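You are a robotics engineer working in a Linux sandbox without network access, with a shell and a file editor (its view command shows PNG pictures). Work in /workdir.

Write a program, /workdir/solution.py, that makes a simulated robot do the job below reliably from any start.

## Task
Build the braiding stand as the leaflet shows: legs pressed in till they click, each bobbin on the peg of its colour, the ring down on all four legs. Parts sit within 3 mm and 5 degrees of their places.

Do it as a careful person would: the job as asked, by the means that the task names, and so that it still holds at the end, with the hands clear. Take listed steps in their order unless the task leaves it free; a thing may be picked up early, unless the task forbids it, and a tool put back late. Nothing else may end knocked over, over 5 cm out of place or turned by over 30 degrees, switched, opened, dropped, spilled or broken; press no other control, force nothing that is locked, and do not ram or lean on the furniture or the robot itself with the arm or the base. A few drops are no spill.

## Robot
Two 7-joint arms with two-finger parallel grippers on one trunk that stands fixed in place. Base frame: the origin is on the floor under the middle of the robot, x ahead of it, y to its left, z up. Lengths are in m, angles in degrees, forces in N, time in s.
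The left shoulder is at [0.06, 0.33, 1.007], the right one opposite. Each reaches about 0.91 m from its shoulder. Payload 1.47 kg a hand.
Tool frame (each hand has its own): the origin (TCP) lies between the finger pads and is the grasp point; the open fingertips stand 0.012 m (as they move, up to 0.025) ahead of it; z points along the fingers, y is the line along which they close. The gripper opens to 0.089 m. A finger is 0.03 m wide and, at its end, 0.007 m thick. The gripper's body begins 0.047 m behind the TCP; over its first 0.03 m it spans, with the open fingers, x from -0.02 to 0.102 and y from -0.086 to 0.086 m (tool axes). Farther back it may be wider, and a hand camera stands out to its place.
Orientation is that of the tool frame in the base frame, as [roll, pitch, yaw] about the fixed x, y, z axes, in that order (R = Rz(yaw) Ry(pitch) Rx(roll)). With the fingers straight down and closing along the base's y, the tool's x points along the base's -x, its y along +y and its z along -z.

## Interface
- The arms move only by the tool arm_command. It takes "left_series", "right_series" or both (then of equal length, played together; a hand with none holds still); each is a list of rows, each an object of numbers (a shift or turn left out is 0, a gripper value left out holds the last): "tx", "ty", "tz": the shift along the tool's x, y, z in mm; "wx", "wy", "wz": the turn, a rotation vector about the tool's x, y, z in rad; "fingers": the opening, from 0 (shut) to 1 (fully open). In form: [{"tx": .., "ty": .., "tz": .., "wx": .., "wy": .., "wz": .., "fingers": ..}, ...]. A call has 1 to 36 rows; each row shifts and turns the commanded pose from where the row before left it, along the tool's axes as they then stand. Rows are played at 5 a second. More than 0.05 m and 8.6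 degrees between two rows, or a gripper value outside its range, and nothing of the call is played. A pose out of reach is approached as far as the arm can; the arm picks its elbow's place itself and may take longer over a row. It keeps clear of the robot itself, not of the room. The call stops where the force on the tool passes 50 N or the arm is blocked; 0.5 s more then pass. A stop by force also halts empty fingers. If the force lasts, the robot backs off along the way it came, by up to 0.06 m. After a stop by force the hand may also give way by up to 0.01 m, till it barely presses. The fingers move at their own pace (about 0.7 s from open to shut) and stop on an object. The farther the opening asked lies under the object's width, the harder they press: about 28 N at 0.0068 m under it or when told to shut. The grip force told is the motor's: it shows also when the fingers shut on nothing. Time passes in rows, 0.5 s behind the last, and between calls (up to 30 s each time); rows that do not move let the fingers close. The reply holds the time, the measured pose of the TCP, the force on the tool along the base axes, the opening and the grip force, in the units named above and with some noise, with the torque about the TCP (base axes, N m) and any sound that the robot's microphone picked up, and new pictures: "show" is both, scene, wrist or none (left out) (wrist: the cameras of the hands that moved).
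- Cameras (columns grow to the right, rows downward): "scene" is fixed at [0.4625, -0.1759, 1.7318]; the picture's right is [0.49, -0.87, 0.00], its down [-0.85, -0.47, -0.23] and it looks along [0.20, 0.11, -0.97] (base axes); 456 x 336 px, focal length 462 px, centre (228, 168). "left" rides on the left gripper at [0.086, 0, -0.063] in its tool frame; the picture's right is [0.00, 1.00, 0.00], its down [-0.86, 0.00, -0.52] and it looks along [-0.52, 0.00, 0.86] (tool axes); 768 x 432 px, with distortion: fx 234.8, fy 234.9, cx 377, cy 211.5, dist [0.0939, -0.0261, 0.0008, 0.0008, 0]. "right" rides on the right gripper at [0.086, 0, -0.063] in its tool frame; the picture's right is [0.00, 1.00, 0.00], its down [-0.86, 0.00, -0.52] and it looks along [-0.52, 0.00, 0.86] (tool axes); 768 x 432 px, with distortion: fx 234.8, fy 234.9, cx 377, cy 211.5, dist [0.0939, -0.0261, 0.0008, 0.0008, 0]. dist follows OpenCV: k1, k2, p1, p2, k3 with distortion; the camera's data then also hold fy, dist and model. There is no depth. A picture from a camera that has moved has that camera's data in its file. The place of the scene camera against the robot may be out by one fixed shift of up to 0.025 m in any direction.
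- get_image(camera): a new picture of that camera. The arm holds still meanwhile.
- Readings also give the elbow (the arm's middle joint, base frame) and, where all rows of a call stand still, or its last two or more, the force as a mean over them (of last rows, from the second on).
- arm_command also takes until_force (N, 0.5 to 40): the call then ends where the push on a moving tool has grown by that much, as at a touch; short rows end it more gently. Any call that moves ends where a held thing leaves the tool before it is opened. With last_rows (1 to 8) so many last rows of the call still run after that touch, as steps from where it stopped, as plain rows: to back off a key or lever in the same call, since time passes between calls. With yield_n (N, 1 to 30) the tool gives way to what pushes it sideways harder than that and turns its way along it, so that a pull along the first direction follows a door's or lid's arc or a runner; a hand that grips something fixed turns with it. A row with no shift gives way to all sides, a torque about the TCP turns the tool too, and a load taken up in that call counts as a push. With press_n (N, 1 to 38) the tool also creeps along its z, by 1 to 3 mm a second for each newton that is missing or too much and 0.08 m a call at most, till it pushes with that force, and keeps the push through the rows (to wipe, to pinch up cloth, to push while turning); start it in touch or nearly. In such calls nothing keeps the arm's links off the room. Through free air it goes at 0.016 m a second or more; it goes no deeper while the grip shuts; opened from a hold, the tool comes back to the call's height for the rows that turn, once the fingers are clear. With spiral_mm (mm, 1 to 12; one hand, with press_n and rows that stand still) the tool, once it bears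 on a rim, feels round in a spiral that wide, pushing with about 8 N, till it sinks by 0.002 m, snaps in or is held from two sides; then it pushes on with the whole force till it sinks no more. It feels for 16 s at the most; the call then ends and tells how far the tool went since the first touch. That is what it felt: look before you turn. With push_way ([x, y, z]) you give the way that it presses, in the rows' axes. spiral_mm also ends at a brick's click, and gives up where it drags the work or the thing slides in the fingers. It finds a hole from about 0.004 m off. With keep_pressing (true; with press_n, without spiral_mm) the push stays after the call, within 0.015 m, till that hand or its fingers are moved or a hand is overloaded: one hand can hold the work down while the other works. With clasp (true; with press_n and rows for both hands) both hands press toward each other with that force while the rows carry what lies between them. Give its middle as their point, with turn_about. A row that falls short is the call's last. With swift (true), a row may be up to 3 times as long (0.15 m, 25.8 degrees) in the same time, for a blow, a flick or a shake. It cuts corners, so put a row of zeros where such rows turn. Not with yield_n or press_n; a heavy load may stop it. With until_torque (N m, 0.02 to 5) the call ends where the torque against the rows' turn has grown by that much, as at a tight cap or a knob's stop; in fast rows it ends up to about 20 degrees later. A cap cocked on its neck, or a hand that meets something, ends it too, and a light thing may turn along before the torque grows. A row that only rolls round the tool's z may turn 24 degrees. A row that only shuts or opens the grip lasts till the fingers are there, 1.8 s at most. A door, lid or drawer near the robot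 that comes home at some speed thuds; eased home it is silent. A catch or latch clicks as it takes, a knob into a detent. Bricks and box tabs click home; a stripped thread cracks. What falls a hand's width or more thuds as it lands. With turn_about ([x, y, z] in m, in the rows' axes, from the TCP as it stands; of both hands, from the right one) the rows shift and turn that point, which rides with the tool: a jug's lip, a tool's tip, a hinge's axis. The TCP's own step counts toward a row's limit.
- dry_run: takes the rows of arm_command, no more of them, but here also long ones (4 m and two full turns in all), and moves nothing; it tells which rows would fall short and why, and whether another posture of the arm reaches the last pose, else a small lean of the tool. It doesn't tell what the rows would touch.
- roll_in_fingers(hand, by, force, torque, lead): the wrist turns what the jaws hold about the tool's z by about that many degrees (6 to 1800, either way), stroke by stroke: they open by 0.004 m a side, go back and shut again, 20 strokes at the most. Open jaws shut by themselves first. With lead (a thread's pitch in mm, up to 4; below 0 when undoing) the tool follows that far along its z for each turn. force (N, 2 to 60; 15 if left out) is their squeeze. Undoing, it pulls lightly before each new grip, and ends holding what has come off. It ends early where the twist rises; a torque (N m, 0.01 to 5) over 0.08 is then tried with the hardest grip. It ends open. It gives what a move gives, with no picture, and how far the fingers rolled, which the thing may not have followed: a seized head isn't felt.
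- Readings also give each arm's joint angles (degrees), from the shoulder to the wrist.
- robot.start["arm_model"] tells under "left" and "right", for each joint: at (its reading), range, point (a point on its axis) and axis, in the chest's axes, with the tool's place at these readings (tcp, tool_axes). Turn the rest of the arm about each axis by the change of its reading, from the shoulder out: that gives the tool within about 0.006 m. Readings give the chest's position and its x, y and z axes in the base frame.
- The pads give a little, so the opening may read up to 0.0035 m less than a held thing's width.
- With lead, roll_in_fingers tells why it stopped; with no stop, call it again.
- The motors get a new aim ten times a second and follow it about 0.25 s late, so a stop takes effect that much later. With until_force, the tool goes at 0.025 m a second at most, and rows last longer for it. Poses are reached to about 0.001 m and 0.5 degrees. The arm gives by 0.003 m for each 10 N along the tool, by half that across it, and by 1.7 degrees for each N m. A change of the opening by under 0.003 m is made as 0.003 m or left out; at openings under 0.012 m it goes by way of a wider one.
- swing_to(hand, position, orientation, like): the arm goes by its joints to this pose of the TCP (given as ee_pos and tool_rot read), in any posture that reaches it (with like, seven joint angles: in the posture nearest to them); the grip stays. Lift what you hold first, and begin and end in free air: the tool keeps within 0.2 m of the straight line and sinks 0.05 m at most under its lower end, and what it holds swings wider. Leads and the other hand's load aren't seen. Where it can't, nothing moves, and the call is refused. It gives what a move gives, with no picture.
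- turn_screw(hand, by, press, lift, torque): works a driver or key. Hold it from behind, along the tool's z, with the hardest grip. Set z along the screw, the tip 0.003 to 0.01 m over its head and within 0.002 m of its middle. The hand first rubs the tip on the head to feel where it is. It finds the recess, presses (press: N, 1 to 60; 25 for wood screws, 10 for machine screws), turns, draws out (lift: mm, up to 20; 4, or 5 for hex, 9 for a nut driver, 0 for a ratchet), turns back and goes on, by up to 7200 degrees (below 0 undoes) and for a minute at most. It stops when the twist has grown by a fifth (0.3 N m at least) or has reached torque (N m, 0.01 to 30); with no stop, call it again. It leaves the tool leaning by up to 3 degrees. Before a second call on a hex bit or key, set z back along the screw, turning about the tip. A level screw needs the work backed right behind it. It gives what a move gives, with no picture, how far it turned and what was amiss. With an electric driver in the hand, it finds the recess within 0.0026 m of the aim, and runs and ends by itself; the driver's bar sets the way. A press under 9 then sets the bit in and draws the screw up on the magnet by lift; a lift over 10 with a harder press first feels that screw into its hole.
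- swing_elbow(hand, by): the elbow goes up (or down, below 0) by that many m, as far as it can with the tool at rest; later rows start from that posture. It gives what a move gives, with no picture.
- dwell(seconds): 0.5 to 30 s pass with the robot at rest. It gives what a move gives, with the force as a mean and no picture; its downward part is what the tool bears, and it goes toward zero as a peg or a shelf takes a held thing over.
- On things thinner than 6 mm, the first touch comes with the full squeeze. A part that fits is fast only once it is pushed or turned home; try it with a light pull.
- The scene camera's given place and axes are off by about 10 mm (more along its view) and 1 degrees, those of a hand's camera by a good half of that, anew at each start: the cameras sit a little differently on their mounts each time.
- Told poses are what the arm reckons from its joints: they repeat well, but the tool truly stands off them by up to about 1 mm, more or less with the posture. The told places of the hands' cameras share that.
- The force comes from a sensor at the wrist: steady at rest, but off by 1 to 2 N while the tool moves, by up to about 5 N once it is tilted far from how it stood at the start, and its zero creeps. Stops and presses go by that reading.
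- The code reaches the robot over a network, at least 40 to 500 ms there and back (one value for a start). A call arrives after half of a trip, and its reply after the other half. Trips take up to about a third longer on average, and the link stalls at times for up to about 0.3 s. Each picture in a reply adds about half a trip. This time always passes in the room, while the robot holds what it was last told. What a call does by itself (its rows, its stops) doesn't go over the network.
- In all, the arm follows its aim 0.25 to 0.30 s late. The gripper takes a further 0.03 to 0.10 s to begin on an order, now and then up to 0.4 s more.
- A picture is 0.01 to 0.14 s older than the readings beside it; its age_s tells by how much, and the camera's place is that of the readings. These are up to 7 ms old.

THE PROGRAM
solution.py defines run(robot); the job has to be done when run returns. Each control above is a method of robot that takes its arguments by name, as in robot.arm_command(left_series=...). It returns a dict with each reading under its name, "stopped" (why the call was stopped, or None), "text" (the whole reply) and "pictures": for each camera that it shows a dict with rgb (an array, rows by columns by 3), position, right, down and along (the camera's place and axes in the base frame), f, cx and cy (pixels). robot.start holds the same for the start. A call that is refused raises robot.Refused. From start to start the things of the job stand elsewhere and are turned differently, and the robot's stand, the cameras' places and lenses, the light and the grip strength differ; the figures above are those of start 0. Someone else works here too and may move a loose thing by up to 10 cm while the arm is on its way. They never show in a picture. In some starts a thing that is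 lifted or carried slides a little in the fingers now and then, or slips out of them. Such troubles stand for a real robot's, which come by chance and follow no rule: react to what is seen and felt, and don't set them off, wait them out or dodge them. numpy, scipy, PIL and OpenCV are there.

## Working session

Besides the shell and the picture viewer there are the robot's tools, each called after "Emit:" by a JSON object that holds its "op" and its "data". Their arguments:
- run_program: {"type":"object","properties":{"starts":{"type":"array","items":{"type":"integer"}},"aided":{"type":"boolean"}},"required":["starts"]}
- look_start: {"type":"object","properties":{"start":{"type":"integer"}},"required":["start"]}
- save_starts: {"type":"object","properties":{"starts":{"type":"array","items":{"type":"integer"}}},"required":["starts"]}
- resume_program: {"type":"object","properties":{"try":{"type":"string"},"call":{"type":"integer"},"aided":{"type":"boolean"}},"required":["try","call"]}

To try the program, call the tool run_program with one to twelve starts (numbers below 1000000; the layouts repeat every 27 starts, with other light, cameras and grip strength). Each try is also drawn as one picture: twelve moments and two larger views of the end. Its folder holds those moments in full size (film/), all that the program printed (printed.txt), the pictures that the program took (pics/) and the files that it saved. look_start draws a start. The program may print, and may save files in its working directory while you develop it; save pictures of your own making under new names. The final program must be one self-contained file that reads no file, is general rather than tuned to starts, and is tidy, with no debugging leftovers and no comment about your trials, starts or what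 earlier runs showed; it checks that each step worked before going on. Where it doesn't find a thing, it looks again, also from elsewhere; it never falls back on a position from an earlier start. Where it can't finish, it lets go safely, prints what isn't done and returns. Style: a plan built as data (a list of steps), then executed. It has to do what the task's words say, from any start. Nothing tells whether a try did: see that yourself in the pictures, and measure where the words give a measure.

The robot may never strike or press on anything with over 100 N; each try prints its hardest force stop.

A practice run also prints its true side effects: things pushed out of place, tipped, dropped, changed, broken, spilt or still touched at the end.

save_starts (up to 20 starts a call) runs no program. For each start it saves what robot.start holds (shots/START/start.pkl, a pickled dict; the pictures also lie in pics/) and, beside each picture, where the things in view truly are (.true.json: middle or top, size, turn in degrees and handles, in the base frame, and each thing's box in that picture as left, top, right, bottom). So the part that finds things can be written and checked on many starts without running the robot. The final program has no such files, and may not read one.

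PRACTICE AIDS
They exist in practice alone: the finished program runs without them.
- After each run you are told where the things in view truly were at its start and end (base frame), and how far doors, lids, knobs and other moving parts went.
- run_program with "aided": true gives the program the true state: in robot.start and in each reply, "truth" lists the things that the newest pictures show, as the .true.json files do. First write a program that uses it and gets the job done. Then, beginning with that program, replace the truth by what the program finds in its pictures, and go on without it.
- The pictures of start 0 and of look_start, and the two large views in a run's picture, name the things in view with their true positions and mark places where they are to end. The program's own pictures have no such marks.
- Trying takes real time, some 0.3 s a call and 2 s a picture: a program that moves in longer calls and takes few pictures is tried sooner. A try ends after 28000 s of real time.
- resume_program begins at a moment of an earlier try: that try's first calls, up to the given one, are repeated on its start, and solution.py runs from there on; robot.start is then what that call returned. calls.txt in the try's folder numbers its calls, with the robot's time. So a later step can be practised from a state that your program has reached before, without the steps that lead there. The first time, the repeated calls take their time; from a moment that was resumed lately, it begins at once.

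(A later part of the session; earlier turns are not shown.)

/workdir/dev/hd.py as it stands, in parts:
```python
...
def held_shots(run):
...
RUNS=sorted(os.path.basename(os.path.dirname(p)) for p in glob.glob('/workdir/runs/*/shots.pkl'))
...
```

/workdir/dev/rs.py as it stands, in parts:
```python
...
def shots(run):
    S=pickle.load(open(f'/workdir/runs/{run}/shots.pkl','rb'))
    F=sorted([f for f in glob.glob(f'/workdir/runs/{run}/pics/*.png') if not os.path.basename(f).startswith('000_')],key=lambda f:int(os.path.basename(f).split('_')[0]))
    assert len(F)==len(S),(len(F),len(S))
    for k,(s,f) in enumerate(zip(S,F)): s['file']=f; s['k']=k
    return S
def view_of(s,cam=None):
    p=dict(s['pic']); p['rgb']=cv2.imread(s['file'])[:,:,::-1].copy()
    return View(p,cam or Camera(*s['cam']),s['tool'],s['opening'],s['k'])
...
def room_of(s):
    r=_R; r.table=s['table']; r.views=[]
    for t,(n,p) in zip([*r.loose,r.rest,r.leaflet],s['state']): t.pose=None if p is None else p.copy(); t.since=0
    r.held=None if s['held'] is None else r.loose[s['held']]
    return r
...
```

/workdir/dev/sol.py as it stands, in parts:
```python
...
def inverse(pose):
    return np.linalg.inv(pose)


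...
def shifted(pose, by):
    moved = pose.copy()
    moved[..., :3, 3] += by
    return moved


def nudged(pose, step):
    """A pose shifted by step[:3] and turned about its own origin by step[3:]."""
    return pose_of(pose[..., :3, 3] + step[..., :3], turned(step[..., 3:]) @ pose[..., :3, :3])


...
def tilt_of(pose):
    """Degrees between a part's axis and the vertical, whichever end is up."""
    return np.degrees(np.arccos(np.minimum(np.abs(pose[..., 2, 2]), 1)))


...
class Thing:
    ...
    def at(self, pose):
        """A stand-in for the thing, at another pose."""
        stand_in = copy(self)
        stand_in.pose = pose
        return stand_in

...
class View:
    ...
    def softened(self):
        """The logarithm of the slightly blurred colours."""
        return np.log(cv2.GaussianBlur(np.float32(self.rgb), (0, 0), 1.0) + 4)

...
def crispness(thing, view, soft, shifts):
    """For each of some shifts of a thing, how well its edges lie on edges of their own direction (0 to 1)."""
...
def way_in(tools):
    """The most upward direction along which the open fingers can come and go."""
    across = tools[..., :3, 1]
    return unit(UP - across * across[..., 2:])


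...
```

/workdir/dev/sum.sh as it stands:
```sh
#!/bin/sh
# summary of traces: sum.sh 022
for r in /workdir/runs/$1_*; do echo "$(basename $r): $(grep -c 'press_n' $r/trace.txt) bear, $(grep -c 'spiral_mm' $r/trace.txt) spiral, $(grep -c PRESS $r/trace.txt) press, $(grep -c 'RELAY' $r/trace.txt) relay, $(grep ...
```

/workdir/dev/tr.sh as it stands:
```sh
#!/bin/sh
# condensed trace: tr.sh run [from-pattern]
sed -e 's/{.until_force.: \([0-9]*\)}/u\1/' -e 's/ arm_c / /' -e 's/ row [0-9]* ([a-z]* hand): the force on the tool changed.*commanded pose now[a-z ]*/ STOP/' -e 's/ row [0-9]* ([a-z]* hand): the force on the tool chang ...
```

```bash
cd /workdir; dev/sum.sh 027; dev/tr.sh 027_start27 | sed -n 14,125p | cut -c1-200
```

```text
027_start27: 1 bear, 0 spiral, 0 press, 1 relay, 0 lost, real 1029
027_start28: 3 bear, 0 spiral, 0 press, 0 relay, 1 lost, real 559.
027_start29: 0 bear, 0 spiral, 0 press, 0 relay, 0 lost, real 585.
027_start30: 5 bear, 0 spiral, 0 press, 0 relay, 0 lost, real 624.
027_start31: 4 bear, 0 spiral, 2 press, 0 relay, 0 lost, real 667.
027_start32: 2 bear, 0 spiral, 0 press, 0 relay, 0 lost, real 610.
027_start33: 2 bear, 0 spiral, 0 press, 2 relay, 1 lost, real 821.
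027_start34: 0 bear, 0 spiral, 0 press, 0 relay, 0 lost, real 545.
 calib True base err[-0.6 0.3 -0.1] t0.0/0 y0.5 .7399218189112158 [array([-3.9, 3.6, -0.1, 0.1, 0.4, 0.4]), array([-4. , -0.1, 4.3, -0.1, 0.3, 0.2])]
 find 8 ring err[0.2 0.2 0.2] t0.1/0 y-0.1
 find 8 leg board err[-0.4 0.1 -0.1] t0.0/0
 find 8 green bobbin err[-0.7 -0.2 -0.1] t0.0/0
 find 8 blue bobbin err[-1. 0.1 0. ] t0.0/0
 find 8 yellow bobbin err[-1.4 -0.4 -0.1] t0.0/0
 find 8 red bobbin err[-1.2 0.1 -0.1] t0.0/0
== press in the leg by the green peg
 CHOOSE leg right cost 0.1 final [.5636 .0473 .8170|29.9 40.1 0.1] [.6955 -.2251 .8107|15.0 40.0 -0.0] .0216
31 65s swing l 0 [.4601 .3602 1.0201|-14.8 35.0 -0.1] o88.7 F [-0.8 -0.5 0.1] J [-10 -36 1 153 26 33 -41] 
33 69s r 16 [.5635 .0477 1.0198|29.9 40.1 0.3] o39.6 F [1.1 0.1 0.1] J [-9 10 47 115 -33 19 32] 
 look 10 ?leg err[-0.6 -0. 0.1] t0.1/0
35 76s r 8 u6 [.5637 .0471 .8869|29.8 40.0 0.3] o39.6 F [1.2 -0.1 -0.2]
 look 11 ?leg err[-0.6 -0. 0.1] t0.1/0
37 79s r 2 [.5641 .0468 .8766|29.8 40.0 0.2] o39.6 F [1. -0.1 -0.1]
38 82s r 4 u6 [.5642 .0476 .8174|29.8 40.0 0.3] o39.6 F [1.1 0.1 -0.3]
39 84s r 1 [.5641 .0474 .8175|29.8 40.0 0.2] o22.0 F [1.3 0. -0.2]
40 86s r 6 [.5631 .0468 .8668|29.8 40.0 0.2] o22.0 F [1.2 0.1 -0.6]
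 held 12 0.67 leg err[-0.1 0.5 -0.3] t0.2/0 chg [1. 0.1 -0.3 -0. 0. 0. ]
 look 12 
 CHOOSE leg right cost 0.1 final [.5631 .0468 .8668|29.8 40.0 0.2] [.6945 -.2249 .8110|14.0 40.0 -0.0] 0.022
43 95s r 28 [.6955 -.2206 .8709|14.1 40.7 0.6] o22.0 F [0.2 2.1 12.1] J [-17 29 21 114 -62 -1 46] 
44 97s r 6 [.6950 -.2236 1.0104|14.1 40.1 -0.2] o21.6 F [0.9 0. -0.7]
45 99s swing r 0 [.6946 -.2247 1.0200|13.9 40.1 0.0] o21.6 F [1.3 -0.3 -0.7] J [18 9 -9 114 14 16 -16] 
 held 13 0.32 leg err[11.7 -0.1 44.9] t0.1/6 chg [0. 0. 0. 0. 0. 0.]
 look 13 base err[-0.8 0.3 0.3] t0.1/0 y0.5
47 108s r 9 u6 [.6946 -.2253 .8727|14.0 40.4 -0.2] o21.2 F [1.2 -0.1 0.6] J STOP
48 110s r 5 [.6944 -.2250 .9427|13.8 39.7 0.1] o21.2 F [1.2 0.1 -0.6]
 held 14 0.36 leg err[13.5 3.6 47.6] t0.3/3 chg [0. 0. 0. 0. 0. 0.]
 look 14 
 MISHAP the hand touched something on its way down
 CHOOSE leg right cost 0.1 final [.6944 -.2250 .9427|13.8 39.7 0.1] [.6943 -.2238 .8113|-1.1 40.0 0.0] 0.022
51 116s r 13 [.6972 -.2252 .8731|-1.3 40.6 0.3] o21.2 F [1.6 -1.2 14.7] J [38 28 -25 118 34 -3 -13] 
52 117s r 6 [.6966 -.2229 1.0087|-1.1 39.8 0.3] o21.2 F [1.1 0.1 -0.7]
53 119s swing r 0 [.6942 -.2236 1.0204|-1.1 39.7 -0.0] o21.2 F [1.2 0.3 -0.7] J [17 9 -7 113 -18 19 26] 
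 held 15 0.4 leg err[14.3 1. 46.3] t0.3/3 chg [0. 0. 0. 0. 0. 0.]
 look 15 base err[-0.8 0.4 0.1] t0.0/0 y0.5
55 128s r 9 u6 [.6955 -.2237 .8746|-1.2 40.4 0.2] o21.2 F [1.1 0. -0.4] J STOP
56 130s r 5 [.6946 -.2239 .9447|-1.1 39.7 0.1] o21.2 F [1.2 0.1 -0.7]
 held 16 0.35 leg err[14.7 -0.3 47.6] t0.3/1 chg [0. 0. 0. 0. 0. 0.]
 look 16 
 MISHAP the hand touched something on its way down
 CHOOSE leg right cost 0.1 RELAY [.6946 -.2239 .9447|-1.1 39.7 0.1] [.5631 .0464 .8175|44.0 40.0 -0.0] 0.022
59 139s r 32 [.5629 .0457 .8674|43.9 39.9 -0.0] o0.0 F [1.4 -0.1 -0.3] J [14 25 17 121 -36 -5 20] row 32 (right hand): the held thing left the tool; the commanded pose is now the measured one
 MISHAP the leg has slipped out of the fingers
 find 0 leg LOST
61 141s r 3 [.5622 .0458 .9204|43.9 39.9 -0.0] o0.0 F [0.9 -0.1 -0.2] J heard: thud, thud
62 145s r 13 [.6317 -.2539 .9199|44.9 25.2 0.1] o88.7 F [0.9 -0.1 0. ] J [-60 29 69 117 -19 33 -29] 
 look 17 
 find 1 leg LOST
65 148s r 2 [.6318 -.2534 .9393|44.9 25.3 0.1] o88.7 F [0.8 -0.2 -0.1]
66 152s r 13 [.5217 -.2643 .9390|-4.8 52.2 -0.3] o88.7 F [1.4 0.3 -0.6] J [-59 -34 81 143 129 4 -87] 
 look 18 
 find 2 leg LOST
69 157s r 3 [.5212 -.2635 .9706|-4.7 52.1 -0.3] o88.7 F [1.4 0.1 -0.6]
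70 160s r 9 [.6211 -.4238 .9700|5.0 24.8 0.0] o88.7 F [1. 0. -0.3]
 look 19 
 find 3 leg LOST
73 168s r 14 [.6613 -.4743 .9698|64.7 54.8 0.2] o88.7 F [1.1 0.1 -0.3] J [-173 -46 120 83 86 103 -122] 
 look 20 
 find 4 leg LOST
75 174s r 3 [.6614 -.4735 1.0205|64.7 54.8 0.1] o88.7 F [1.1 0. -0.4]
76 179s swing r 0 [.4594 -.3599 1.0196|15.0 35.0 -0.4] o88.7 F [1.3 0. -0.4] J [-10 -37 2 153 26 33 -41] 
78 183s l 18 [.6325 -.1136 1.0191|-44.7 24.8 -0.2] o88.7 F [0.2 -0.2 0. ] J [17 35 28 72 -16 51 0] 
 look 21 
 find 5 leg LOST
81 192s l 12 [.5220 -.1030 1.0200|4.9 52.0 0.2] o88.7 F [0.1 -0.2 -0.2] J [48 14 7 104 -64 50 98] 
 look 22 
 find 6 leg LOST
84 202s l 8 [.6220 .0568 1.0199|-4.8 25.2 -0.2] o88.7 F [0.3 -0.2 0.3]
 look 23 
 find 7 leg LOST
87 214s l 14 [.6616 .1068 1.0199|-64.9 54.9 0.0] o88.7 F [0.1 0. 0.3] J [-14 15 27 106 61 40 -97] 
 look 24 
 find 8 leg LOST
89 225s swing l 0 [.4596 .3597 1.0196|-14.8 34.9 0.0] o88.7 F [0. 0.2 0.1] J [-10 -36 1 153 26 33 -41] 
91 229s r 11 [.7215 -.2838 1.0194|19.9 40.0 0.1] o88.7 F [1.3 0. -0.5] J [-2 13 5 107 26 22 -38] 
 look 25 
 find 8 leg LOST
94 241s r 12 [.6820 -.5841 1.0192|-0.1 35.1 0.1] o88.7 F [1.5 -0.1 -0.4] J [-19 17 -6 98 28 34 -44] 
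 look 26 
 find 8 leg LOST
97 252s r 10 [.4913 -.4336 1.0196|-0.1 22.0 -0.1] o88.7 F [1.1 -0.1 -0.1] J [-14 -21 -1 137 7 43 -20] 
 look 27 
 find 8 leg LOST
100 263s r 10 [.5104 -.1832 1.0201|30.2 20.0 0.2] o88.7 F [0.9 -0.3 0. ] J [2 -14 12 129 11 45 -21] 
 look 28 
 find 8 leg LOST
102 274s swing r 0 [.4606 -.3598 1.0200|15.1 34.7 0.1] o88.7 F [1.5 0.2 -0.1] J [-10 -36 1 153 26 33 -41] 
104 279s l 19 [.7209 -.0843 1.0198|-20.0 40.1 -0.3] o88.7 F [-0.1 0. 0.4] J [13 40 30 71 -44 37 37] 
 look 29 
 find 8 leg LOST
107 291s l 12 [.6809 .2173 1.0198|0.0 35.2 0.3] o88.7 F [0. 0.3 0. ] J [-15 9 27 111 -24 27 29] 
 look 30 
 find 8 leg LOST
110 303s l 10 [.4912 .0660 1.0206|0.0 22.2 0.1] o88.7 F [0.3 0.3 0.3] J [-7 -10 41 122 -7 46 38] 
 look 31 
 find 8 leg LOST
113 314s l 10 [.5107 -.1840 1.0210|-30.0 20.0 -0.1] o88.7 F [0.4 0.3 0.2] J [20 34 44 76 -36 62 38] 
 look 32 
 find 8 leg err[7.7 -517.1 -55.5] t85.2/0
 CHOOSE leg right cost 0.2 final [.6214 .0515 .8170|30.0 40.0 0.1] [.6956 -.2258 .8109|30.0 40.0 0.0] .0216
115 324s swing l 0 [.4599 .3600 1.0200|-15.1 35.0 0.1] o88.7 F [0.2 0.2 0.2] J [-10 -36 1 153 26 33 -41] 
117 329s r 16 [.6220 .0509 1.0204|30.3 40.1 -0.3] o40.0 F [1.3 0.1 -0.2] J [3 18 32 104 -31 21 26] 
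 look 33 leg err[-1.6 0.2 0.3] t0.1/0
119 337s r 8 u6 [.6214 .0511 .8880|29.9 40.0 0.3] o40.0 F [1.3 0.2 -0.2]
 look 34 leg err[-0.5 0.1 0.3] t0.2/0
121 339s r 2 [.6217 .0516 .8770|29.9 40.0 0.3] o40.0 F [1.3 0. -0.3]
122 342s r 4 u6 [.6219 .0517 .8181|29.9 40.0 0.3] o40.0 F [1.3 0.1 -0.3]
123 344s r 1 [.6219 .0515 .8182|29.9 40.0 0.3] o22.0 F [1.3 -0.1 -0.1]
124 346s r 6 [.6212 .0514 .8675|29.8 40.0 0.3] o22.0 F [1.5 0. -0.5]
 held 35 0.66 leg err[-0.2 0.1 -0.2] t0.3/0 chg [0.8 0. -0.9 0.1 0. 0. ]
```

```bash
cd /workdir/dev; cat hd.py h5.py h12.py; cat > q2.py <<'E'
from rs import *
S=shots('027_start27')
ims=[]
for k in (12,13,14,16):
    im=cv2.imread(S[k]['file'])[60:432,200:560]; ims.append(cv2.resize(im,None,fx=1.7,fy=1.7,interpolation=cv2.INTER_CUBIC))
    print([ (np.round(x['centre'],4),x['tilt']) for x in S[k]['truth'] if x['name']=='stand leg'], S[k]['tool'][:3,3])
cv2.imwrite('../v/q2.png',np.vstack([np.hstack(ims[:2]),np.hstack(ims[2:])]))
E
python3 q2.py
```

```text
"""dataset of held shots"""
from rs import *
import re
def held_shots(run):
    S=shots(run); chg={}
    for line in open(f'/workdir/runs/{run}/trace.txt'):
        m=re.match(r'\s+held (\d+) .*chg \[(.*)\]',line)
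        if m: chg[int(m[1])]=np.array(m[2].split(),float)/np.repeat([1000,57.3],3)
    out=[]; last=None
    for s in S:
        if s['held'] is None: last=None; continue
        if s['k'] not in chg: continue
        name,post=s['state'][s['held']]; kind=name.split()[-1]
        s['kind']=kind; s['name']=name; s['run']=run; s['post']=post; s['pre']=nudged(post,-chg[s['k']])
        s['first']=last is None; 
        if last is None: grip=inverse(s['tool'])@s['pre']
        s['orig']=s['tool']@grip
        c=[x for x in s['truth'] or [] if x['name']==TN[kind]]
        s['true']=min(c,key=lambda x:length(x['centre']-post[:3,3])) if c else None
        if s['true'] and length(s['true']['centre']-post[:3,3])>0.07: s['true']=None
        last=s; out.append(s)
    return out
RUNS=sorted(os.path.basename(os.path.dirname(p)) for p in glob.glob('/workdir/runs/*/shots.pkl'))
if __name__=='__main__':
    np.set_printoptions(precision=1,suppress=True)
    n={}
    for run in RUNS:
        try: H=held_shots(run)
        except Exception as e: print(run,'skip',repr(e)[:50]); continue
        for s in H:
            n[s['kind']]=n.get(s['kind'],0)+1
            if not s['true']: continue
            R=s['tool'][:3,:3]; e0=(s['orig'][:3,3]-s['true']['centre'])*1000; e1=(s['post'][:3,3]-s['true']['centre'])*1000
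            tt=min(s['true']['tilt'],180-s['true']['tilt'])
            if length(e0)>4 or length(e1)>4 or abs(tilt_of(s['orig'])-tt)>3 or abs(tilt_of(s['post'])-tt)>3:
                print(run,s['k'],s['name'],'F' if s['first'] else '', 'orig',e0,'t%.0f'%tilt_of(s['orig']),'fit',e1,'t%.0f'%tilt_of(s['post']),'true',tt,'tool',np.array(angles_of(s['tool'])).round())
    print(n)
from rs import *
def over(v,t,sc=7,half=(62,52)):
    c=v.project(t.pose[None,:3,3])[0][0].astype(int); x0,y0=c[0]-half[0],c[1]-half[1]
    im=cv2.resize(np.clip(v.rgb[y0:y0+2*half[1],x0:x0+2*half[0],::-1]*1.2,0,255).astype(np.uint8),None,fx=sc,fy=sc,interpolation=cv2.INTER_CUBIC)
    v.carried=[]
    p,px,n,pa=visible_outline(t,v,[],creases=True)
    for q in px: cv2.circle(im,tuple(((q-[x0,y0]+0.5)*sc-0.5).round().astype(int).tolist()),1,(0,255,0),-1)
    return im
if __name__=='__main__':
    S=shots('015_start0'); s=S[58]; r=room_of(s); v=view_of(s); t=r.held
    x=min([x for x in s['truth'] if x['name']==TN['bobbin']],key=lambda x:length(x['centre']-t.pose[:3,3]))
    a=over(v,t); t.pose=pose_of(x['centre']); b=over(v,t)
    cv2.imwrite('../v/h5.png',np.hstack([a,b]))
"""replay carries with the current fit_held"""
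from hd import *
np.set_printoptions(precision=1,suppress=True)
part=int(sys.argv[1]); kinds=sys.argv[2].split(','); st={}
for i,run in enumerate([r for r in RUNS if r>='015']):
    if i%2!=part: continue
    try: H=held_shots(run)
    except Exception: continue
    for s in H:
        if s['kind'] not in kinds or run=='015_start0' and s['k']>80: continue
        r=room_of(s); t=r.held
        if s['first']: grip=inverse(s['tool'])@s['pre']; r.shaken=slant_of(s['pre'])>2; r.slid=0
        t.pose=s['tool']@grip; q=r.fit_held(view_of(s),s['tool']); grip=inverse(s['tool'])@t.pose
        if not s['true'] or (run,s['k'])==('024_start3',23): continue
        e=(t.pose[:3,3]-s['true']['centre'])*1000; e0=(s['post'][:3,3]-s['true']['centre'])*1000; tt=min(s['true']['tilt'],180-s['true']['tilt'])
        st.setdefault(s['kind'],[]).append((length(e),length(e0),abs(tilt_of(t.pose)-tt),abs(tilt_of(s['post'])-tt),q))
        if length(e)>5 or abs(tilt_of(t.pose)-tt)>3.5: print(run,s['k'],s['name'],'F'*s['first'],e,'t%.0f/%d'%(tilt_of(t.pose),tt),'was',e0,'q%.2f'%q)
for k,x in st.items(): print(k,len(x),np.mean(x,0).round(2).tolist(),np.min(x,0)[-1])
[(array([0.567, 0.048, 0.863]), 0), (array([0.625, 0.053, 0.813]), 0), (array([0.683, 0.057, 0.813]), 0), (array([0.741, 0.061, 0.813]), 0)] [0.5631 0.0468 0.8668]
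[(array([ 0.687, -0.224,  0.971]), 6), (array([0.625, 0.053, 0.813]), 0), (array([0.683, 0.057, 0.813]), 0), (array([0.741, 0.061, 0.813]), 0)] [ 0.6946 -0.2247  1.02  ]
[(array([ 0.685, -0.228,  0.891]), 3), (array([0.625, 0.053, 0.813]), 0), (array([0.683, 0.057, 0.813]), 0), (array([0.741, 0.061, 0.813]), 0)] [ 0.6944 -0.225   0.9427]
[(array([ 0.684, -0.224,  0.893]), 1), (array([0.625, 0.053, 0.813]), 0), (array([0.683, 0.057, 0.813]), 0), (array([0.741, 0.061, 0.813]), 0)] [ 0.6946 -0.2239  0.9447]
```

View /workdir/v/q2.png

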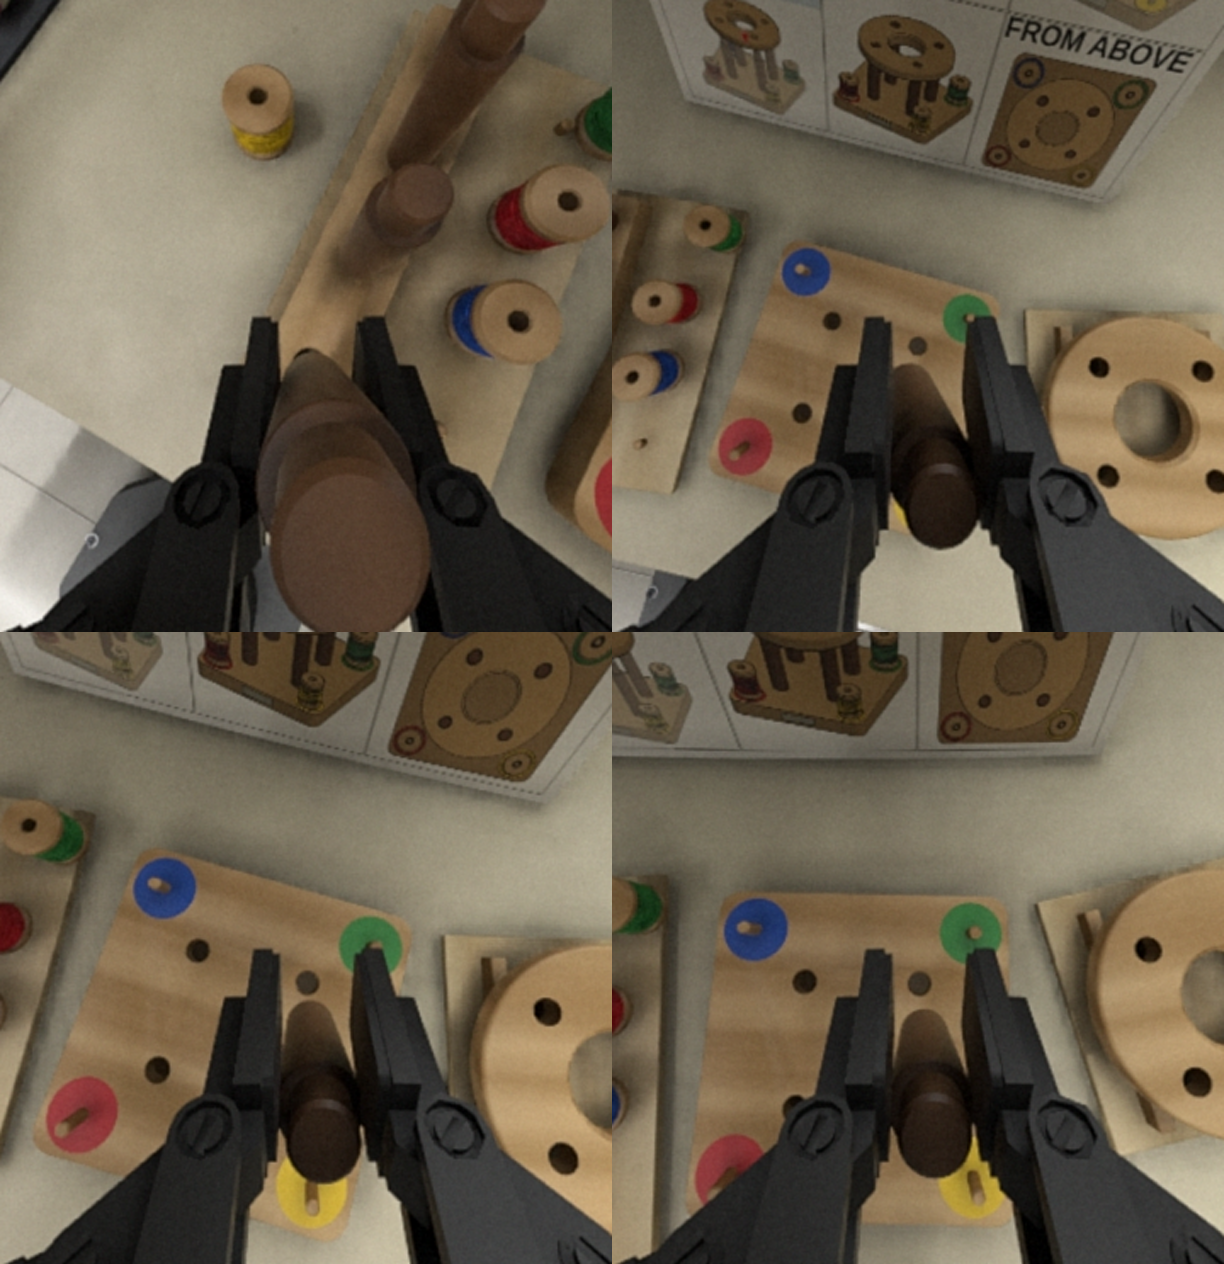

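```bash
cd /workdir; cat src/b_vision.py
```

```text
# ---------------------------------------------------------------------------------- pictures

# The tint of each paint, as (log red/green, log blue/green) less the table's, and its spread.
TINTS = {TABLE: ((0, 0), 0.05), WOOD: ((0.17, -0.2), 0.06), WALNUT: ((0.33, -0.25), 0.085),
         RED: ((1.1, 0.19), 0.22), GREEN: ((-0.66, -0.43), 0.19), BLUE: ((-0.5, 0.78), 0.22),
         YELLOW: ((0.13, -1.0), 0.17)}
TABLE_HEIGHT = 0.74
WORK_AREA = np.array([[0.42, -0.68], [0.92, 0.58]])


def sample(image, pixels):
    x, y = np.moveaxis(np.float32(pixels), -1, 0)
    return cv2.remap(np.asarray(image, np.float32), x, y, cv2.INTER_LINEAR, borderMode=cv2.BORDER_REPLICATE)


def in_work_area(points):
    return ((points[..., :2] > WORK_AREA[0]) & (points[..., :2] < WORK_AREA[1])).all(-1)


@dataclass
class Camera:
    """What is learnt about a hand's camera: how it sits on its mount and how it tints the table."""
    mount: np.ndarray
    tint: np.ndarray = None


class View:
    """One picture, freed of distortion, with a map for each paint of how well the pixels match it."""

    def __init__(self, picture, camera, tool, opening, number):
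        self.camera, self.number = camera, number
        axes = np.column_stack([picture['right'], picture['down'], picture['along']])
        self.told = pose_of(picture['position'], Rotation.from_matrix(axes).as_matrix())
        self.focal, self.middle = picture['f'], np.array([picture['cx'], picture['cy']])
        self.size = np.array(picture['rgb'].shape[1::-1])
        lens = np.array([[self.focal, 0, self.middle[0]], [0, picture['fy'], self.middle[1]], [0, 0, 1]])
        pinhole = lens * [[1, 1, 1], [1, self.focal / picture['fy'], 1], [1, 1, 1]]
        x, y = cv2.initUndistortRectifyMap(lens, np.array(picture['dist']), None, pinhole,
                                           self.size.tolist(), cv2.CV_32F)
        self.rgb = cv2.remap(picture['rgb'], x, y, cv2.INTER_CUBIC, borderMode=cv2.BORDER_REPLICATE)
        self.inside = (np.minimum(x, y) > 3) & (x < self.size[0] - 4) & (y < self.size[1] - 4)
        self.grid = np.stack(np.meshgrid(*(np.arange(0, count, 2, np.int16) for count in self.size)), -1)
        balls = hand_balls(opening)
        balls = balls[(balls[:, 2] > -0.085) & (np.abs(balls[:, 0]) < 0.03)]
        self.balls = placed(tool, balls[:, :3]), balls[:, 3] + 0.0015
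        self.matches = self.match_paints().astype(np.float16)
        self.carried = []  # what the hand held at the time

    @property
    def pose(self):
        return self.told @ self.camera.mount

    @property
    def eye(self):
        return self.pose[:3, 3]

    def project(self, points):
        """Pixels of points, their depths, and whether they fall within the picture."""
        local = placed(inverse(self.pose), points)
        depth = np.maximum(local[..., 2], 0.01)
        pixels = local[..., :2] * (self.focal / depth)[..., None] + self.middle
        pixels = np.clip(pixels, 0, self.size - 1)
        whole = pixels.astype(int)
        return pixels, depth, self.inside[whole[..., 1], whole[..., 0]] & (depth > 0.02)

    def rays(self, pixels):
        """Rays through pixels, of unit depth."""
        plane = (pixels - self.middle) / self.focal
        return np.concatenate([plane, np.ones_like(plane[..., :1])], -1) @ self.pose[:3, :3].T

    def at_height(self, pixels, height):
        """Where the rays through pixels meet a level plane."""
        rays = self.rays(pixels)
        return self.eye + rays * ((height - self.eye[2]) / np.minimum(rays[..., 2], -1e-3))[..., None]

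    def softened(self):
        """The logarithm of the slightly blurred colours."""
        return np.log(cv2.GaussianBlur(np.float32(self.rgb), (0, 0), 1.0) + 4)

    def match_paints(self):
        soft = self.softened()
        tints, light = soft[..., [0, 2]] - soft[..., [1]], soft.mean(-1)
        work = in_work_area(self.at_height(self.grid, TABLE_HEIGHT))
        if self.camera.tint is None:
            self.camera.tint = table_tint(tints[::2, ::2][work])
        tints -= self.camera.tint
        matches = np.zeros((PRINT + 1, *light.shape), np.float32)
        for paint, (tint, spread) in TINTS.items():
            offsets, way = tints - np.float32(tint), unit(np.float32(tint))
            squares = (offsets ** 2).sum(-1) - (paint >= RED) * 0.8 * np.maximum(offsets @ way, 0) ** 2
            matches[paint] = np.exp(-0.5 * squares / spread ** 2) * 0.1 / spread
        dark = np.clip((np.percentile(light[::2, ::2][work], 70) - light - 0.45) / 0.6, 0, 1)
        matches[WALNUT] *= 0.1 + 2 * dark
        matches[WOOD] *= 1 - 0.7 * dark
        matches /= matches.sum(0) + 0.02
        closed = cv2.morphologyEx(light, cv2.MORPH_CLOSE, np.ones((41, 41), np.uint8))
        matches[HOLE] = np.clip((closed - light - 0.1) / 0.35, 0, 1) * (1 - matches[RED:HOLE].sum(0))
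        matches[PRINT] = 1
        return matches

    def in_sight(self, points, things):
        """Which points are hidden neither by things nor by the fingers."""
        rays = points - self.eye
        reach, ways = length(rays), unit(rays)
        centres, radii = self.balls[0] - self.eye, self.balls[1]
        along = ways @ centres.T
        free = ~((length(centres) ** 2 - along ** 2 < radii ** 2) & (along < reach[:, None] + radii)).any(1)
        for thing in things + self.carried:
            centre = thing.pose[:3, 3] - self.eye
            near = free & (centre @ centre - (ways @ centre) ** 2 < thing.shape.radius ** 2)
            if near.any():
                free[near] = thing.entry(self.eye, ways[near])[0] > reach[near] - 0.001
        return free

    def backdrop(self, things):
        """The depth and the paint that things account for, at every second pixel."""
        rays = self.rays(self.grid)
        depth, paint = np.full(rays.shape[:2], np.inf), np.full(rays.shape[:2], TABLE)
        for thing in things + self.carried:
            pixels, _, _ = self.project(placed(thing.pose, thing.shape.corners))
            low, high = (pixels.min(0) // 2).astype(int), (pixels.max(0) // 2 + 1).astype(int)
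            window = np.s_[low[1]:high[1], low[0]:high[0]]
            entry, met = thing.entry(self.eye, rays[window].reshape(-1, 3))
            entry, met = entry.reshape(depth[window].shape), met.reshape(depth[window].shape)
            paint[window] = np.where(entry < depth[window], met, paint[window])
            depth[window] = np.minimum(entry, depth[window])
        local = placed(inverse(self.pose), self.balls[0])
        for (x, y, z), radius in zip(local, self.balls[1]):
            if z > radius:
                centre = (np.array([x, y]) * self.focal / z + self.middle) / 2
                size = 0.5 * self.focal * radius * np.sqrt(x * x + y * y + z * z) / z ** 2
                cv2.circle(depth, centre.round().astype(int).tolist(), int(size + 0.5), 0, -1)
        return depth, paint


def table_tint(tints):
    """The commonest tint that has the tint of wood beside it."""
    bins = np.arange(-0.8, 0.8, 0.01)
    counts = cv2.GaussianBlur(np.histogram2d(*tints.T, [bins, bins])[0], (0, 0), 2)
    beside = np.roll(counts, [-round(100 * step) for step in TINTS[WOOD][0]], (0, 1))
    peak = np.unravel_index((counts * np.sqrt(beside)).argmax(), counts.shape)
    return np.float32(bins[list(peak)] + 0.005)


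# ---------------------------------------------------------------------- finding by the colours

class Evidence:
    """How much better a paint would explain each pixel of a view than the known things do."""

    def __init__(self, view, known):
        self.view = view
        self.depth, paint = view.backdrop(known)
        matches = np.float32(view.matches[:, ::2, ::2])
        explained = np.take_along_axis(matches, paint[None], 0)[0] + 0.4 * matches[WALNUT] * (paint == WOOD)
        around = cv2.dilate((1 << paint).astype(np.uint16), np.ones((3, 3), np.uint8))
        self.gains = np.array([matches[k] * (around >> k & 1 == 0) - explained * (paint != k) for k in range(PRINT)])
        self.gains[WOOD] -= 0.5 * matches[HOLE] * (paint == TABLE)
        self.gains[HOLE] = np.where(paint < WALNUT, 2 * matches[HOLE] - 0.7, -0.3)

    def weigh(self, shape, poses):
        """For each pose: what its visible surface gains, and how much of the surface is visible."""
        points = placed(poses, shape.points)
        pixels, depth, inside = self.view.project(points)
        facing = -np.einsum('...i,...i', shape.normals @ poses[..., :3, :3].swapaxes(-1, -2), unit(points - self.view.eye))
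        cells = np.minimum(pixels / 2 + 0.5, self.view.size // 2 - 1).astype(int)
        cells = cells[..., 1], cells[..., 0]
        weights = np.maximum(facing, 0) * (inside & (self.depth[cells] > depth - 0.012))
        return (weights * self.gains[(shape.paints, *cells)]).mean(-1), weights.mean(-1)

    def clues(self, paint):
        """Pixels of a paint that nothing known accounts for."""
        strong = ((self.gains[paint] > 0.5) & (self.depth > 0)).astype(np.uint8)
        pixels = self.view.grid[cv2.erode(strong, np.ones((2, 2), np.uint8)) > 0]
        return pixels[in_work_area(self.view.at_height(pixels, TABLE_HEIGHT + 0.03))]


def lowest_point(shape, poses):
    """How far a round part reaches below its middle."""
    radius, _, half = shape.hull[0].half
    upright = np.minimum(np.abs(poses[..., 2, 2]), 1)
    return half * upright + radius * np.sqrt(1 - upright ** 2)


def guesses(shape, evidence, table, count):
    """Resting poses that put some point of a shape on an unexplained pixel of that point's paint."""
    batches = []
    for source, paint in itertools.product(evidence, shape.keys):
        clues = source.clues(paint)
        if not len(clues):
            continue
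        tilts = RANDOM.choice([0, 0, np.pi / 2, 0.4, 0.8, 1.2], count) * (not shape.flat)
        if shape.hull[0].bore:
            tilts *= 0.3
        poses = pose_of((0, 0, table), yawed(RANDOM.uniform(0, 360, count)) @ turned(np.outer(tilts, [0, 1, 0]))
                        @ yawed(RANDOM.uniform(0, 360, count)))
        if not shape.flat:
            poses[:, 2, 3] += lowest_point(shape, poses) + RANDOM.choice([0, 0, 0.011, 0.024], count)
        points = placed(poses, RANDOM.choice(shape.points[shape.paints == paint], (count, 1)))[:, 0]
        poses[:, :3, 3] += source.view.at_height(RANDOM.choice(clues, count), points[:, 2]) - points
        batches.append(poses)
    return RANDOM.permutation(np.concatenate(batches))[:count] if batches else np.empty((0, 4, 4))


def climb(merits, poses, spread):
    """The best pose found by scattering ever closer around the best so far."""
    for kept, shrink in ((60, 1), (40, 0.8), (24, 0.6), (12, 0.4), (8, 0.3), (6, 0.2), (4, 0.15)):
        best = poses[np.argsort(-merits(poses))[:kept]]
        steps = RANDOM.normal(size=(500, 6)) * spread * shrink
        poses = np.concatenate([best, nudged(RANDOM.choice(best, len(steps)), steps)])
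    return poses[merits(poses).argmax()]


def search(shape, evidence, table, rejected):
    """The pose that the colours speak for most, away from the rejected ones; None without a clue."""
    def merits(trials):
        merit = sum(source.weigh(shape, trials)[0] for source in evidence) - ~in_work_area(trials[:, :3, 3])
        for pose in rejected:
            merit -= (length(trials[:, :3, 3] - pose[:3, 3]) < 0.015) & (np.abs(trials[:, :3, 2] @ pose[:3, 2]) > 0.9)
        if not shape.flat:
            height = trials[:, 2, 3] - lowest_point(shape, trials) - table
            merit -= 10 * (np.maximum(-0.002 - height, 0) + np.maximum(height - 0.11, 0))
        return merit

    freedom = np.array([1, 1, 0, 0, 0, 1] if shape.flat else [1, 1, 0.7, 0.7, 0.7, 1])
    poses = guesses(shape, evidence, table, 3000)
    return climb(merits, poses, freedom * np.repeat([0.007, 0.008 / shape.radius], 3)) if len(poses) else None


def search_leaflet(views, behind):
    """The sloping sheet, somewhere behind a point, on which the print of all views coincides."""
    points = np.array([(x, y, 0) for x in np.arange(0.01, 0.15, 0.014) for y in np.arange(-0.2, 0.201, 0.0125)])
    prints = [np.clip(cv2.GaussianBlur(light, (0, 0), 1.5) - cv2.GaussianBlur(light, (0, 0), 10), -0.3, 0.3)
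              for light in (view.softened().mean(-1) for view in views)]

    def merits(trials):
        projections = [view.project(placed(trials, points)) for view in views]
        values = np.array([sample(image, pixels) * inside for image, (pixels, _, inside) in zip(prints, projections)])
        return (values.sum(0) ** 2 - (values ** 2).sum(0)).sum(-1)

    x, y, yaw = np.reshape(np.meshgrid(np.arange(0.1, 0.36, 0.005), [-0.08, 0, 0.08], np.arange(-12, 13, 3)), (3, -1))
    poses = pose_of(behind + np.c_[x, y, 0 * x], yawed(yaw) @ turned([0, -np.radians(LEAFLET_SLOPE), 0]))
    return climb(merits, poses, np.array([0.003, 0.03, 0, 0, 0, 0.02]))


def agreement(shape, evidence, pose):
    """The gain per visible surface (from -1 to 1), and the share of the surface that is visible."""
    gain, visible = np.sum([source.weigh(shape, pose) for source in evidence], 0)
    return gain / (visible + 0.02), visible


# ----------------------------------------------------------------------- fitting to the edges

def visible_outline(thing, view, others, creases=False):
    """The points of a thing's outline that a view shows: places, pixels, outward normals, paints."""
    eye = placed(inverse(thing.pose), view.eye[None])[0]
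    pieces = [(*solid.outline(eye, creases), solid.paint) for solid in thing.shape.solids if solid.outlined or creases]
    paints = np.concatenate([np.full(len(piece[0]), piece[3]) for piece in pieces])
    points, tangents, outwards = (np.vstack([piece[k] for piece in pieces]) @ thing.pose[:3, :3].T for k in range(3))
    points = points + thing.pose[:3, 3]
    pixels, _, keep = view.project(points)
    keep &= view.in_sight(points + 0.0004 * outwards, [thing, *others])
    if thing.riders:
        keep &= view.in_sight(points - 0.002 * outwards, others)
    normals = unit(view.project(points + 0.0001 * tangents)[0] - pixels)[:, ::-1] * [1, -1]
    normals *= np.sign(((view.project(points + 0.0001 * outwards)[0] - pixels) * normals).sum(1))[:, None]
    return points[keep], pixels[keep], normals[keep], paints[keep]


def crispness(thing, view, soft, shifts):
    """For each of some shifts of a thing, how well its edges lie on edges of their own direction (0 to 1)."""
    points, _, normals, _ = visible_outline(thing, view, [], creases=True)
    if not len(points):
        return np.zeros(len(shifts))
    pixels, depth, _ = view.project(points + shifts[:, None])
    leeway = np.maximum(0.8, 0.0004 * view.focal / depth)[..., None]
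    lines = np.concatenate([pixels + side * leeway * normals for side in (-1, 0, 1)])
    across, along = (length(sample(soft, lines + way) - sample(soft, lines - way))
                     for way in (normals, normals[:, ::-1] * [1, -1]))
    ratings = np.maximum(across - along, 0) / (across + along + 0.03)
    return ratings.reshape(3, len(shifts), -1).max(0).sum(1) / (len(points) + 5)


def match_edges(thing, view, others, window):
    """Pairs the visible outline of a thing with edges in a view, at most `window` pixels off.

    Returns the outline's points, the normals in the picture, the edge pixels and their weights.
    """
    points, pixels, normals, paints = visible_outline(thing, view, others)
    if not len(points):
        return None
    steps = np.arange(-window - 3, window + 3.1, 0.5)
    lines = pixels[:, None] + steps[:, None] * normals[:, None]
    colours = sample(view.rgb, lines)
    slope = length(gaussian_filter1d(colours, 1.6, axis=1, order=1))
    match = np.zeros(slope.shape, np.float32)
    for paint in np.unique(paints):
        match[paints == paint] = sample(view.matches[paint], lines[paints == paint])
    match = gaussian_filter1d(match, 1.5, axis=1)
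    inner, outer, before, peak, after = match[:, 2:-10], match[:, 10:-2], slope[:, 5:-7], slope[:, 6:-6], slope[:, 7:-5]
    contrast = peak / (colours[:, 6:-6].mean(-1) + 15)
    rating = contrast / (contrast + 0.04) * (inner + 0.1) * (1.25 - outer) * ((peak >= before) & (peak > after))
    best = (rating * np.exp(-0.7 * (steps[6:-6] / window) ** 2)).argmax(1)
    before, peak, after, rating = (values[np.arange(len(best)), best] for values in (before, peak, after, rating))
    offsets = steps[6:-6][best] + 0.25 * np.clip((before - after) / (before - 2 * peak + after - 1e-6), -1, 1)
    return points, normals, pixels + offsets[:, None] * normals, np.minimum(rating / 0.4, 1)


def refine(thing, views, others, windows, expected, spread, axes=np.eye(3), cameras=()):
    """Fits a thing's pose, and the mounts of the given cameras, to the edges in the views.

    `spread` is how far the pose may be from `expected` along and about the `axes`. Returns for
    each view how many points of the outline lie on an edge, and how many are visible.
    """
    firmness = np.diag(1 / np.concatenate([spread] + [[0.015] * 3 + [0.02] * 3] * len(cameras)) ** 2)
    basis = np.kron(np.eye(2), axes)
    firmness[:6, :6] = basis @ firmness[:6, :6] @ basis.T
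    for window in windows:
        pairs = [(view, match_edges(thing, view, others, window)) for view in views]
        start = inverse(thing.pose)
        for _ in range(3):
            normal = firmness.copy()
            pull = firmness @ np.concatenate([gap(thing.pose, expected)] + [gap(camera.mount, np.eye(4)) for camera in cameras])
            support = []
            for view, pair in pairs:
                if pair is None:
                    support.append((0, 0))
                    continue
                points, normals, edges, weights = pair
                points = placed(thing.pose @ start, points)
                pixels, depth, _ = view.project(points)
                misses = ((edges - pixels) * normals).sum(1)
                slopes = np.c_[normals * view.focal, -(normals * (pixels - view.middle)).sum(1)] / depth[:, None]
                slopes = slopes @ view.pose[:3, :3].T
                rows = [slopes, np.cross(points - thing.pose[:3, 3], slopes)]
                for camera in cameras:
                    own = -view.told[:3, :3] * (camera is view.camera)
                    rows += [slopes @ own, np.cross(points - view.eye, slopes) @ own]
                rows = np.hstack(rows)
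                near = np.abs(misses) < np.maximum(1.2, 0.0005 * view.focal / depth)
                support.append((np.sum(near & (weights > 0.25)), len(misses)))
                weights = weights / (1 + (misses / max(0.5, 0.3 * window)) ** 2) / 1.5 ** 2
                normal += rows.T @ (rows * weights[:, None])
                pull += rows.T @ (misses * weights)
            step = np.linalg.solve(normal, pull).reshape(-1, 6)
            thing.pose = nudged(thing.pose, step[0])
            for camera, change in zip(cameras, step[1:]):
                camera.mount = nudged(camera.mount, change)
    return np.array(support)
```

```bash
cd /workdir/dev; cat > q3.py <<'E'
from hd import *
np.set_printoptions(precision=0,suppress=True)
for run in [r for r in RUNS if r>='015' and not r.startswith('025')]:
    try: H=held_shots(run)
    except Exception: continue
    n=0; prev=0
    for s in H:
        if s['first']: n+=1; prev=0
        if not s['true']: continue
        d=(s['orig'][:3,3]-s['true']['centre'])*1000
        if abs(d[2]-prev)>5: print(run,'pick',n,'shot',s['k'],s['name'],'F'*s['first'],d,'tilt',s['true']['tilt'])
        prev=d[2]
E
python3 q3.py; grep -H "left the tool" -B3 ../runs/02[2-47-9]*/trace.txt ../runs/026*/trace.txt | grep -E "left the tool" | cut -c1-190
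```

```text
021_start13 pick 1 shot 12 leg F [-1.  0. 15.] tilt 0
021_start13 pick 4 shot 30 leg F [-3.  1. 12.] tilt 0
021_start13 pick 6 shot 47 green bobbin F [-1. -2.  7.] tilt 90
024_start3 pick 3 shot 23 leg F [58.  1. 51.] tilt 0
024_start3 pick 3 shot 24 leg  [0. 1. 1.] tilt 0
026_start41 pick 3 shot 22 leg F [ 2. -0. 14.] tilt 1
027_start27 pick 1 shot 13 leg  [11.  0. 45.] tilt 6
027_start31 pick 3 shot 23 leg  [-1.  0.  8.] tilt 0
../runs/022_start12/trace.txt:144 264s arm_c l 6  [0.8025 0.0419 0.8235|-32.2 29.7 -0.0] o0.0 F [0.5 0.2 1.8] J  row 6 (left hand): the held thing left the tool; the commanded pose is now th
../runs/023_start21/trace.txt:151 314s arm_c r 6  [0.7605 -0.0340 0.8186|93.4 19.2 -15.8] o0.0 F [ 0.5  0.2 -0.1] J  row 5 (right hand): the held thing left the tool; the commanded pose is n
../runs/024_start11/trace.txt:179 318s arm_c l 6  [0.6288 0.0861 0.8367|-30.1 40.0 0.1] o0.0 F [-0.2 -0.1 -0.7] J  row 6 (left hand): the held thing left the tool; the commanded pose is now 
../runs/024_start11/trace.txt:240 434s arm_c l 6  [0.6853 0.0844 0.8366|-15.0 39.9 -0.1] o0.0 F [-0.5 -0.4 -0.9] J  row 6 (left hand): the held thing left the tool; the commanded pose is now
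../runs/024_start9/trace.txt:191 343s arm_c r 18  [0.5040 0.1439 0.9404|29.0 40.0 -0.3] o0.0 F [ 0.  -1.8 -0.9] J [-82 -27 129 115  18   9  11] row 7 (right hand): the held thing left the to
../runs/027_start27/trace.txt:59 139s arm_c r 32  [0.5629 0.0457 0.8674|43.9 39.9 -0.0] o0.0 F [ 1.4 -0.1 -0.3] J [ 14  25  17 121 -36  -5  20] row 32 (right hand): the held thing left the t
../runs/027_start31/trace.txt:208 395s arm_c l 15  [0.5815 0.0258 0.8575|-26.7 39.8 -0.1] o0.0 F [-0.4  0.4  0.9] J [ 39  21  -6 129  13 -10  -6] row 15 (left hand): the held thing left the 
../runs/027_start32/trace.txt:198 417s arm_c l 6  [0.6754 0.1363 0.8371|-15.1 39.8 -0.0] o5.9 F [ 0.8 -0.5  0. ] J  row 6 (left hand): the held thing left the tool; the commanded pose is now
../runs/027_start33/trace.txt:227 450s arm_c l 6  [0.6868 0.0361 0.8363|-29.9 39.9 -0.1] o0.0 F [-0.7  0.   0. ] J  row 6 (left hand): the held thing left the tool; the commanded pose is now
../runs/026_start47/trace.txt:165 332s arm_c l 19  [0.6935 0.0635 0.8671|-39.7 40.0 0.1] o0.0 F [-0.3  0.2 -0.8] J [ -4  35  28 108   1   2 -26] row 8 (left hand): the held thing left the to
```

```bash
cd /workdir/dev; cat data.py; cat > q4.py <<'E'
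from hd import *
from h5 import over
import time
np.set_printoptions(precision=1,suppress=True)
def wide(t,view,tool):
    soft,up=view.softened(),way_in(tool); side=np.cross(tool[:3,1],up); out=[]
    grid=np.array([a*side+b*up for a in np.arange(-0.006,0.0061,0.001) for b in np.arange(-0.004,0.0041,0.002)])
    for swivel in np.arange(-0.9,0.91,0.1):
        turnedp=nudged(tool,np.r_[0,0,0,swivel*tool[:3,1]])@inverse(tool)@t.pose
        axis=turnedp[:3,2]*np.sign(turnedp[:3,2]@up); across=np.cross(tool[:3,1],axis)
        for drop in np.arange(0,0.07,0.01):
            for lat in (-0.013,0,0.013):
                p=shifted(turnedp,-drop*axis+lat*across); m=crispness(t.at(p),view,soft,grid)
                out.append((m.max(),shifted(p,grid[m.argmax()]),swivel,drop,lat))
    return sorted(out,key=lambda o:-o[0])
ims=[]
for s in held_shots('027_start27')[:5]:
    r=room_of(s); t=r.held; t.pose=s['orig']; v=view_of(s); t0=time.time(); o=wide(t,v,s['tool'])
    print(s['k'],'%.1fs'%(time.time()-t0),s['true']['tilt'])
    for q,p,sw,d,l in o[:6]: print('   %.2f'%q,(p[:3,3]-s['true']['centre'])*1000,'t%.0f'%tilt_of(p),round(sw,1),round(d,3),l)
E
python3 q4.py
```

```text
import pickle,glob,numpy as np,sys,os
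sys.path.insert(0,'/workdir/dev')
os.system('cat /workdir/src/[a-z]_*.py > /workdir/dev/sol.py')
from sol import *
import sol
np.set_printoptions(precision=4,suppress=True,linewidth=170)
_s=pickle.load(open('/workdir/shots/0/start.pkl','rb'))
def campose(p): return pose_of(p['position'],Rotation.from_matrix(np.column_stack([p['right'],p['down'],p['along']])).as_matrix())
MOUNT=inverse(pose_of(_s['left_ee_pos'],Rotation.from_euler('xyz',_s['left_tool_rot'],degrees=True).as_matrix()))@campose(_s['pictures']['left'])
def toolpose(p): return campose(p)@inverse(MOUNT)
SURVEYS=[1,5,6,12,13,17,18,19,21,22,23,24]
def log(name): return pickle.load(open(f'/workdir/runs/{name}/log.pkl','rb'))
def truth(L):
    out={}
    for t,c,r in L:
        for th in r['truth']: out[(th['name'],tuple(th['centre']))]=th
    return list(out.values())
PAL=np.array([(200,200,200),(120,180,230),(30,60,110),(0,0,255),(0,200,0),(255,60,0),(0,230,255),(255,0,255),(255,255,255)],float)
def classimg(v):
    return np.clip(np.einsum('kij,kc->ijc',v.matches[:7],PAL[:7]),0,255).astype(np.uint8)
def draw(v,things,sc=1,gain=1.3):
    im=cv2.resize(np.clip(v.rgb[:,:,::-1]*gain,0,255).astype(np.uint8),None,fx=sc,fy=sc,interpolation=cv2.INTER_CUBIC)
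    things=[t for t in things if t.pose is not None]
    for t in things:
        m=match_edges(t,v,[o for o in things if o is not t],2)
        if m is None: continue
        uv=v.project(m[0])[0]
        for q,e,w in zip(uv,m[2],m[3]):
            good=np.linalg.norm(q-e)<1.2 and w>0.25
            cv2.circle(im,tuple(((q+0.5)*sc-0.5).round().astype(int).tolist()),0 if sc<2 else 1,(0,255,0) if good else (0,0,255),-1)
    return im
def views_of(L,cams=None,opening=0.0887):
    cams=cams or {'left':Camera(np.eye(4)),'right':Camera(np.eye(4))}
    return [View(r['pictures'][c],cams[c],toolpose(r['pictures'][c]),opening,i) for i,(t,c,r) in enumerate(L) if c!='scene'],cams
12 1.3s 0
   0.66 [-0.3  0.9 -0. ] t0 -0.0 0.0 0
   0.57 [-13.9  -6.9   3. ] t17 -0.3 0.0 0.013
   0.56 [-4.1 -1.2  1.7] t6 -0.1 0.0 0
   0.55 [3.5 3.1 0.3] t6 0.1 0.0 0
   0.54 [-7.7 -3.3 -0. ] t11 -0.2 0.0 0.013
   0.52 [ 7.9  5.7 -0.7] t11 0.2 0.0 -0.013
13 1.3s 6
   0.58 [-5.1 -3.8  6.3] t6 -0.1 0.04 0.013
   0.56 [-12.1  -5.5  15.5] t17 -0.3 0.03 0.013
   0.56 [-13.   -5.8  12. ] t17 -0.3 0.04 0.013
   0.54 [-4.1 -3.5  0.4] t6 -0.1 0.05 0.013
   0.54 [-1.9 -3.   1.2] t0 -0.0 0.04 0.013
   0.54 [-1.2 -2.8 12.3] t6 -0.1 0.03 0.013
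14 1.3s 3
   0.63 [-1.3  0.5  3.9] t0 -0.0 0.04 0.013
   0.61 [-2.4  0.2  1.9] t0 -0.0 0.05 0.013
   0.60 [-12.5  -2.3  14.8] t18 -0.3 0.04 0.013
   0.59 [-0.5  0.7 -8.1] t0 -0.0 0.06 0.013
   0.57 [ 1.   1.  -2.8] t5 0.1 0.05 0.013
   0.57 [ 4.5  1.9 13.9] t0 -0.0 0.03 0.013
15 1.3s 3
   0.57 [-11.3   1.9  17.1] t18 -0.3 0.03 0.013
   0.56 [-21.3   2.1  -3.5] t18 -0.3 0.06 0.013
   0.56 [-12.3   1.9  13.5] t18 -0.3 0.04 0.013
   0.55 [-20.3   2.   -2. ] t18 -0.3 0.05 0.013
   0.55 [ 3.2  1.6 10.6] t0 -0.0 0.04 0.013
   0.52 [ 4.2  1.6 12.6] t0 -0.0 0.03 0.013
16 1.3s 1
   0.69 [-0.5  0.4 -0.1] t0 -0.0 0.05 0.013
   0.67 [0.6 0.4 3.9] t0 -0.0 0.04 0.013
   0.60 [-20.9   0.8  -6.2] t18 -0.3 0.06 0.013
   0.60 [-17.9   0.7   1.3] t18 -0.3 0.05 0.013
   0.59 [-10.9   0.6  14.8] t18 -0.3 0.04 0.013
   0.59 [-0.5  0.4 -8.1] t0 -0.0 0.06 0.013
```

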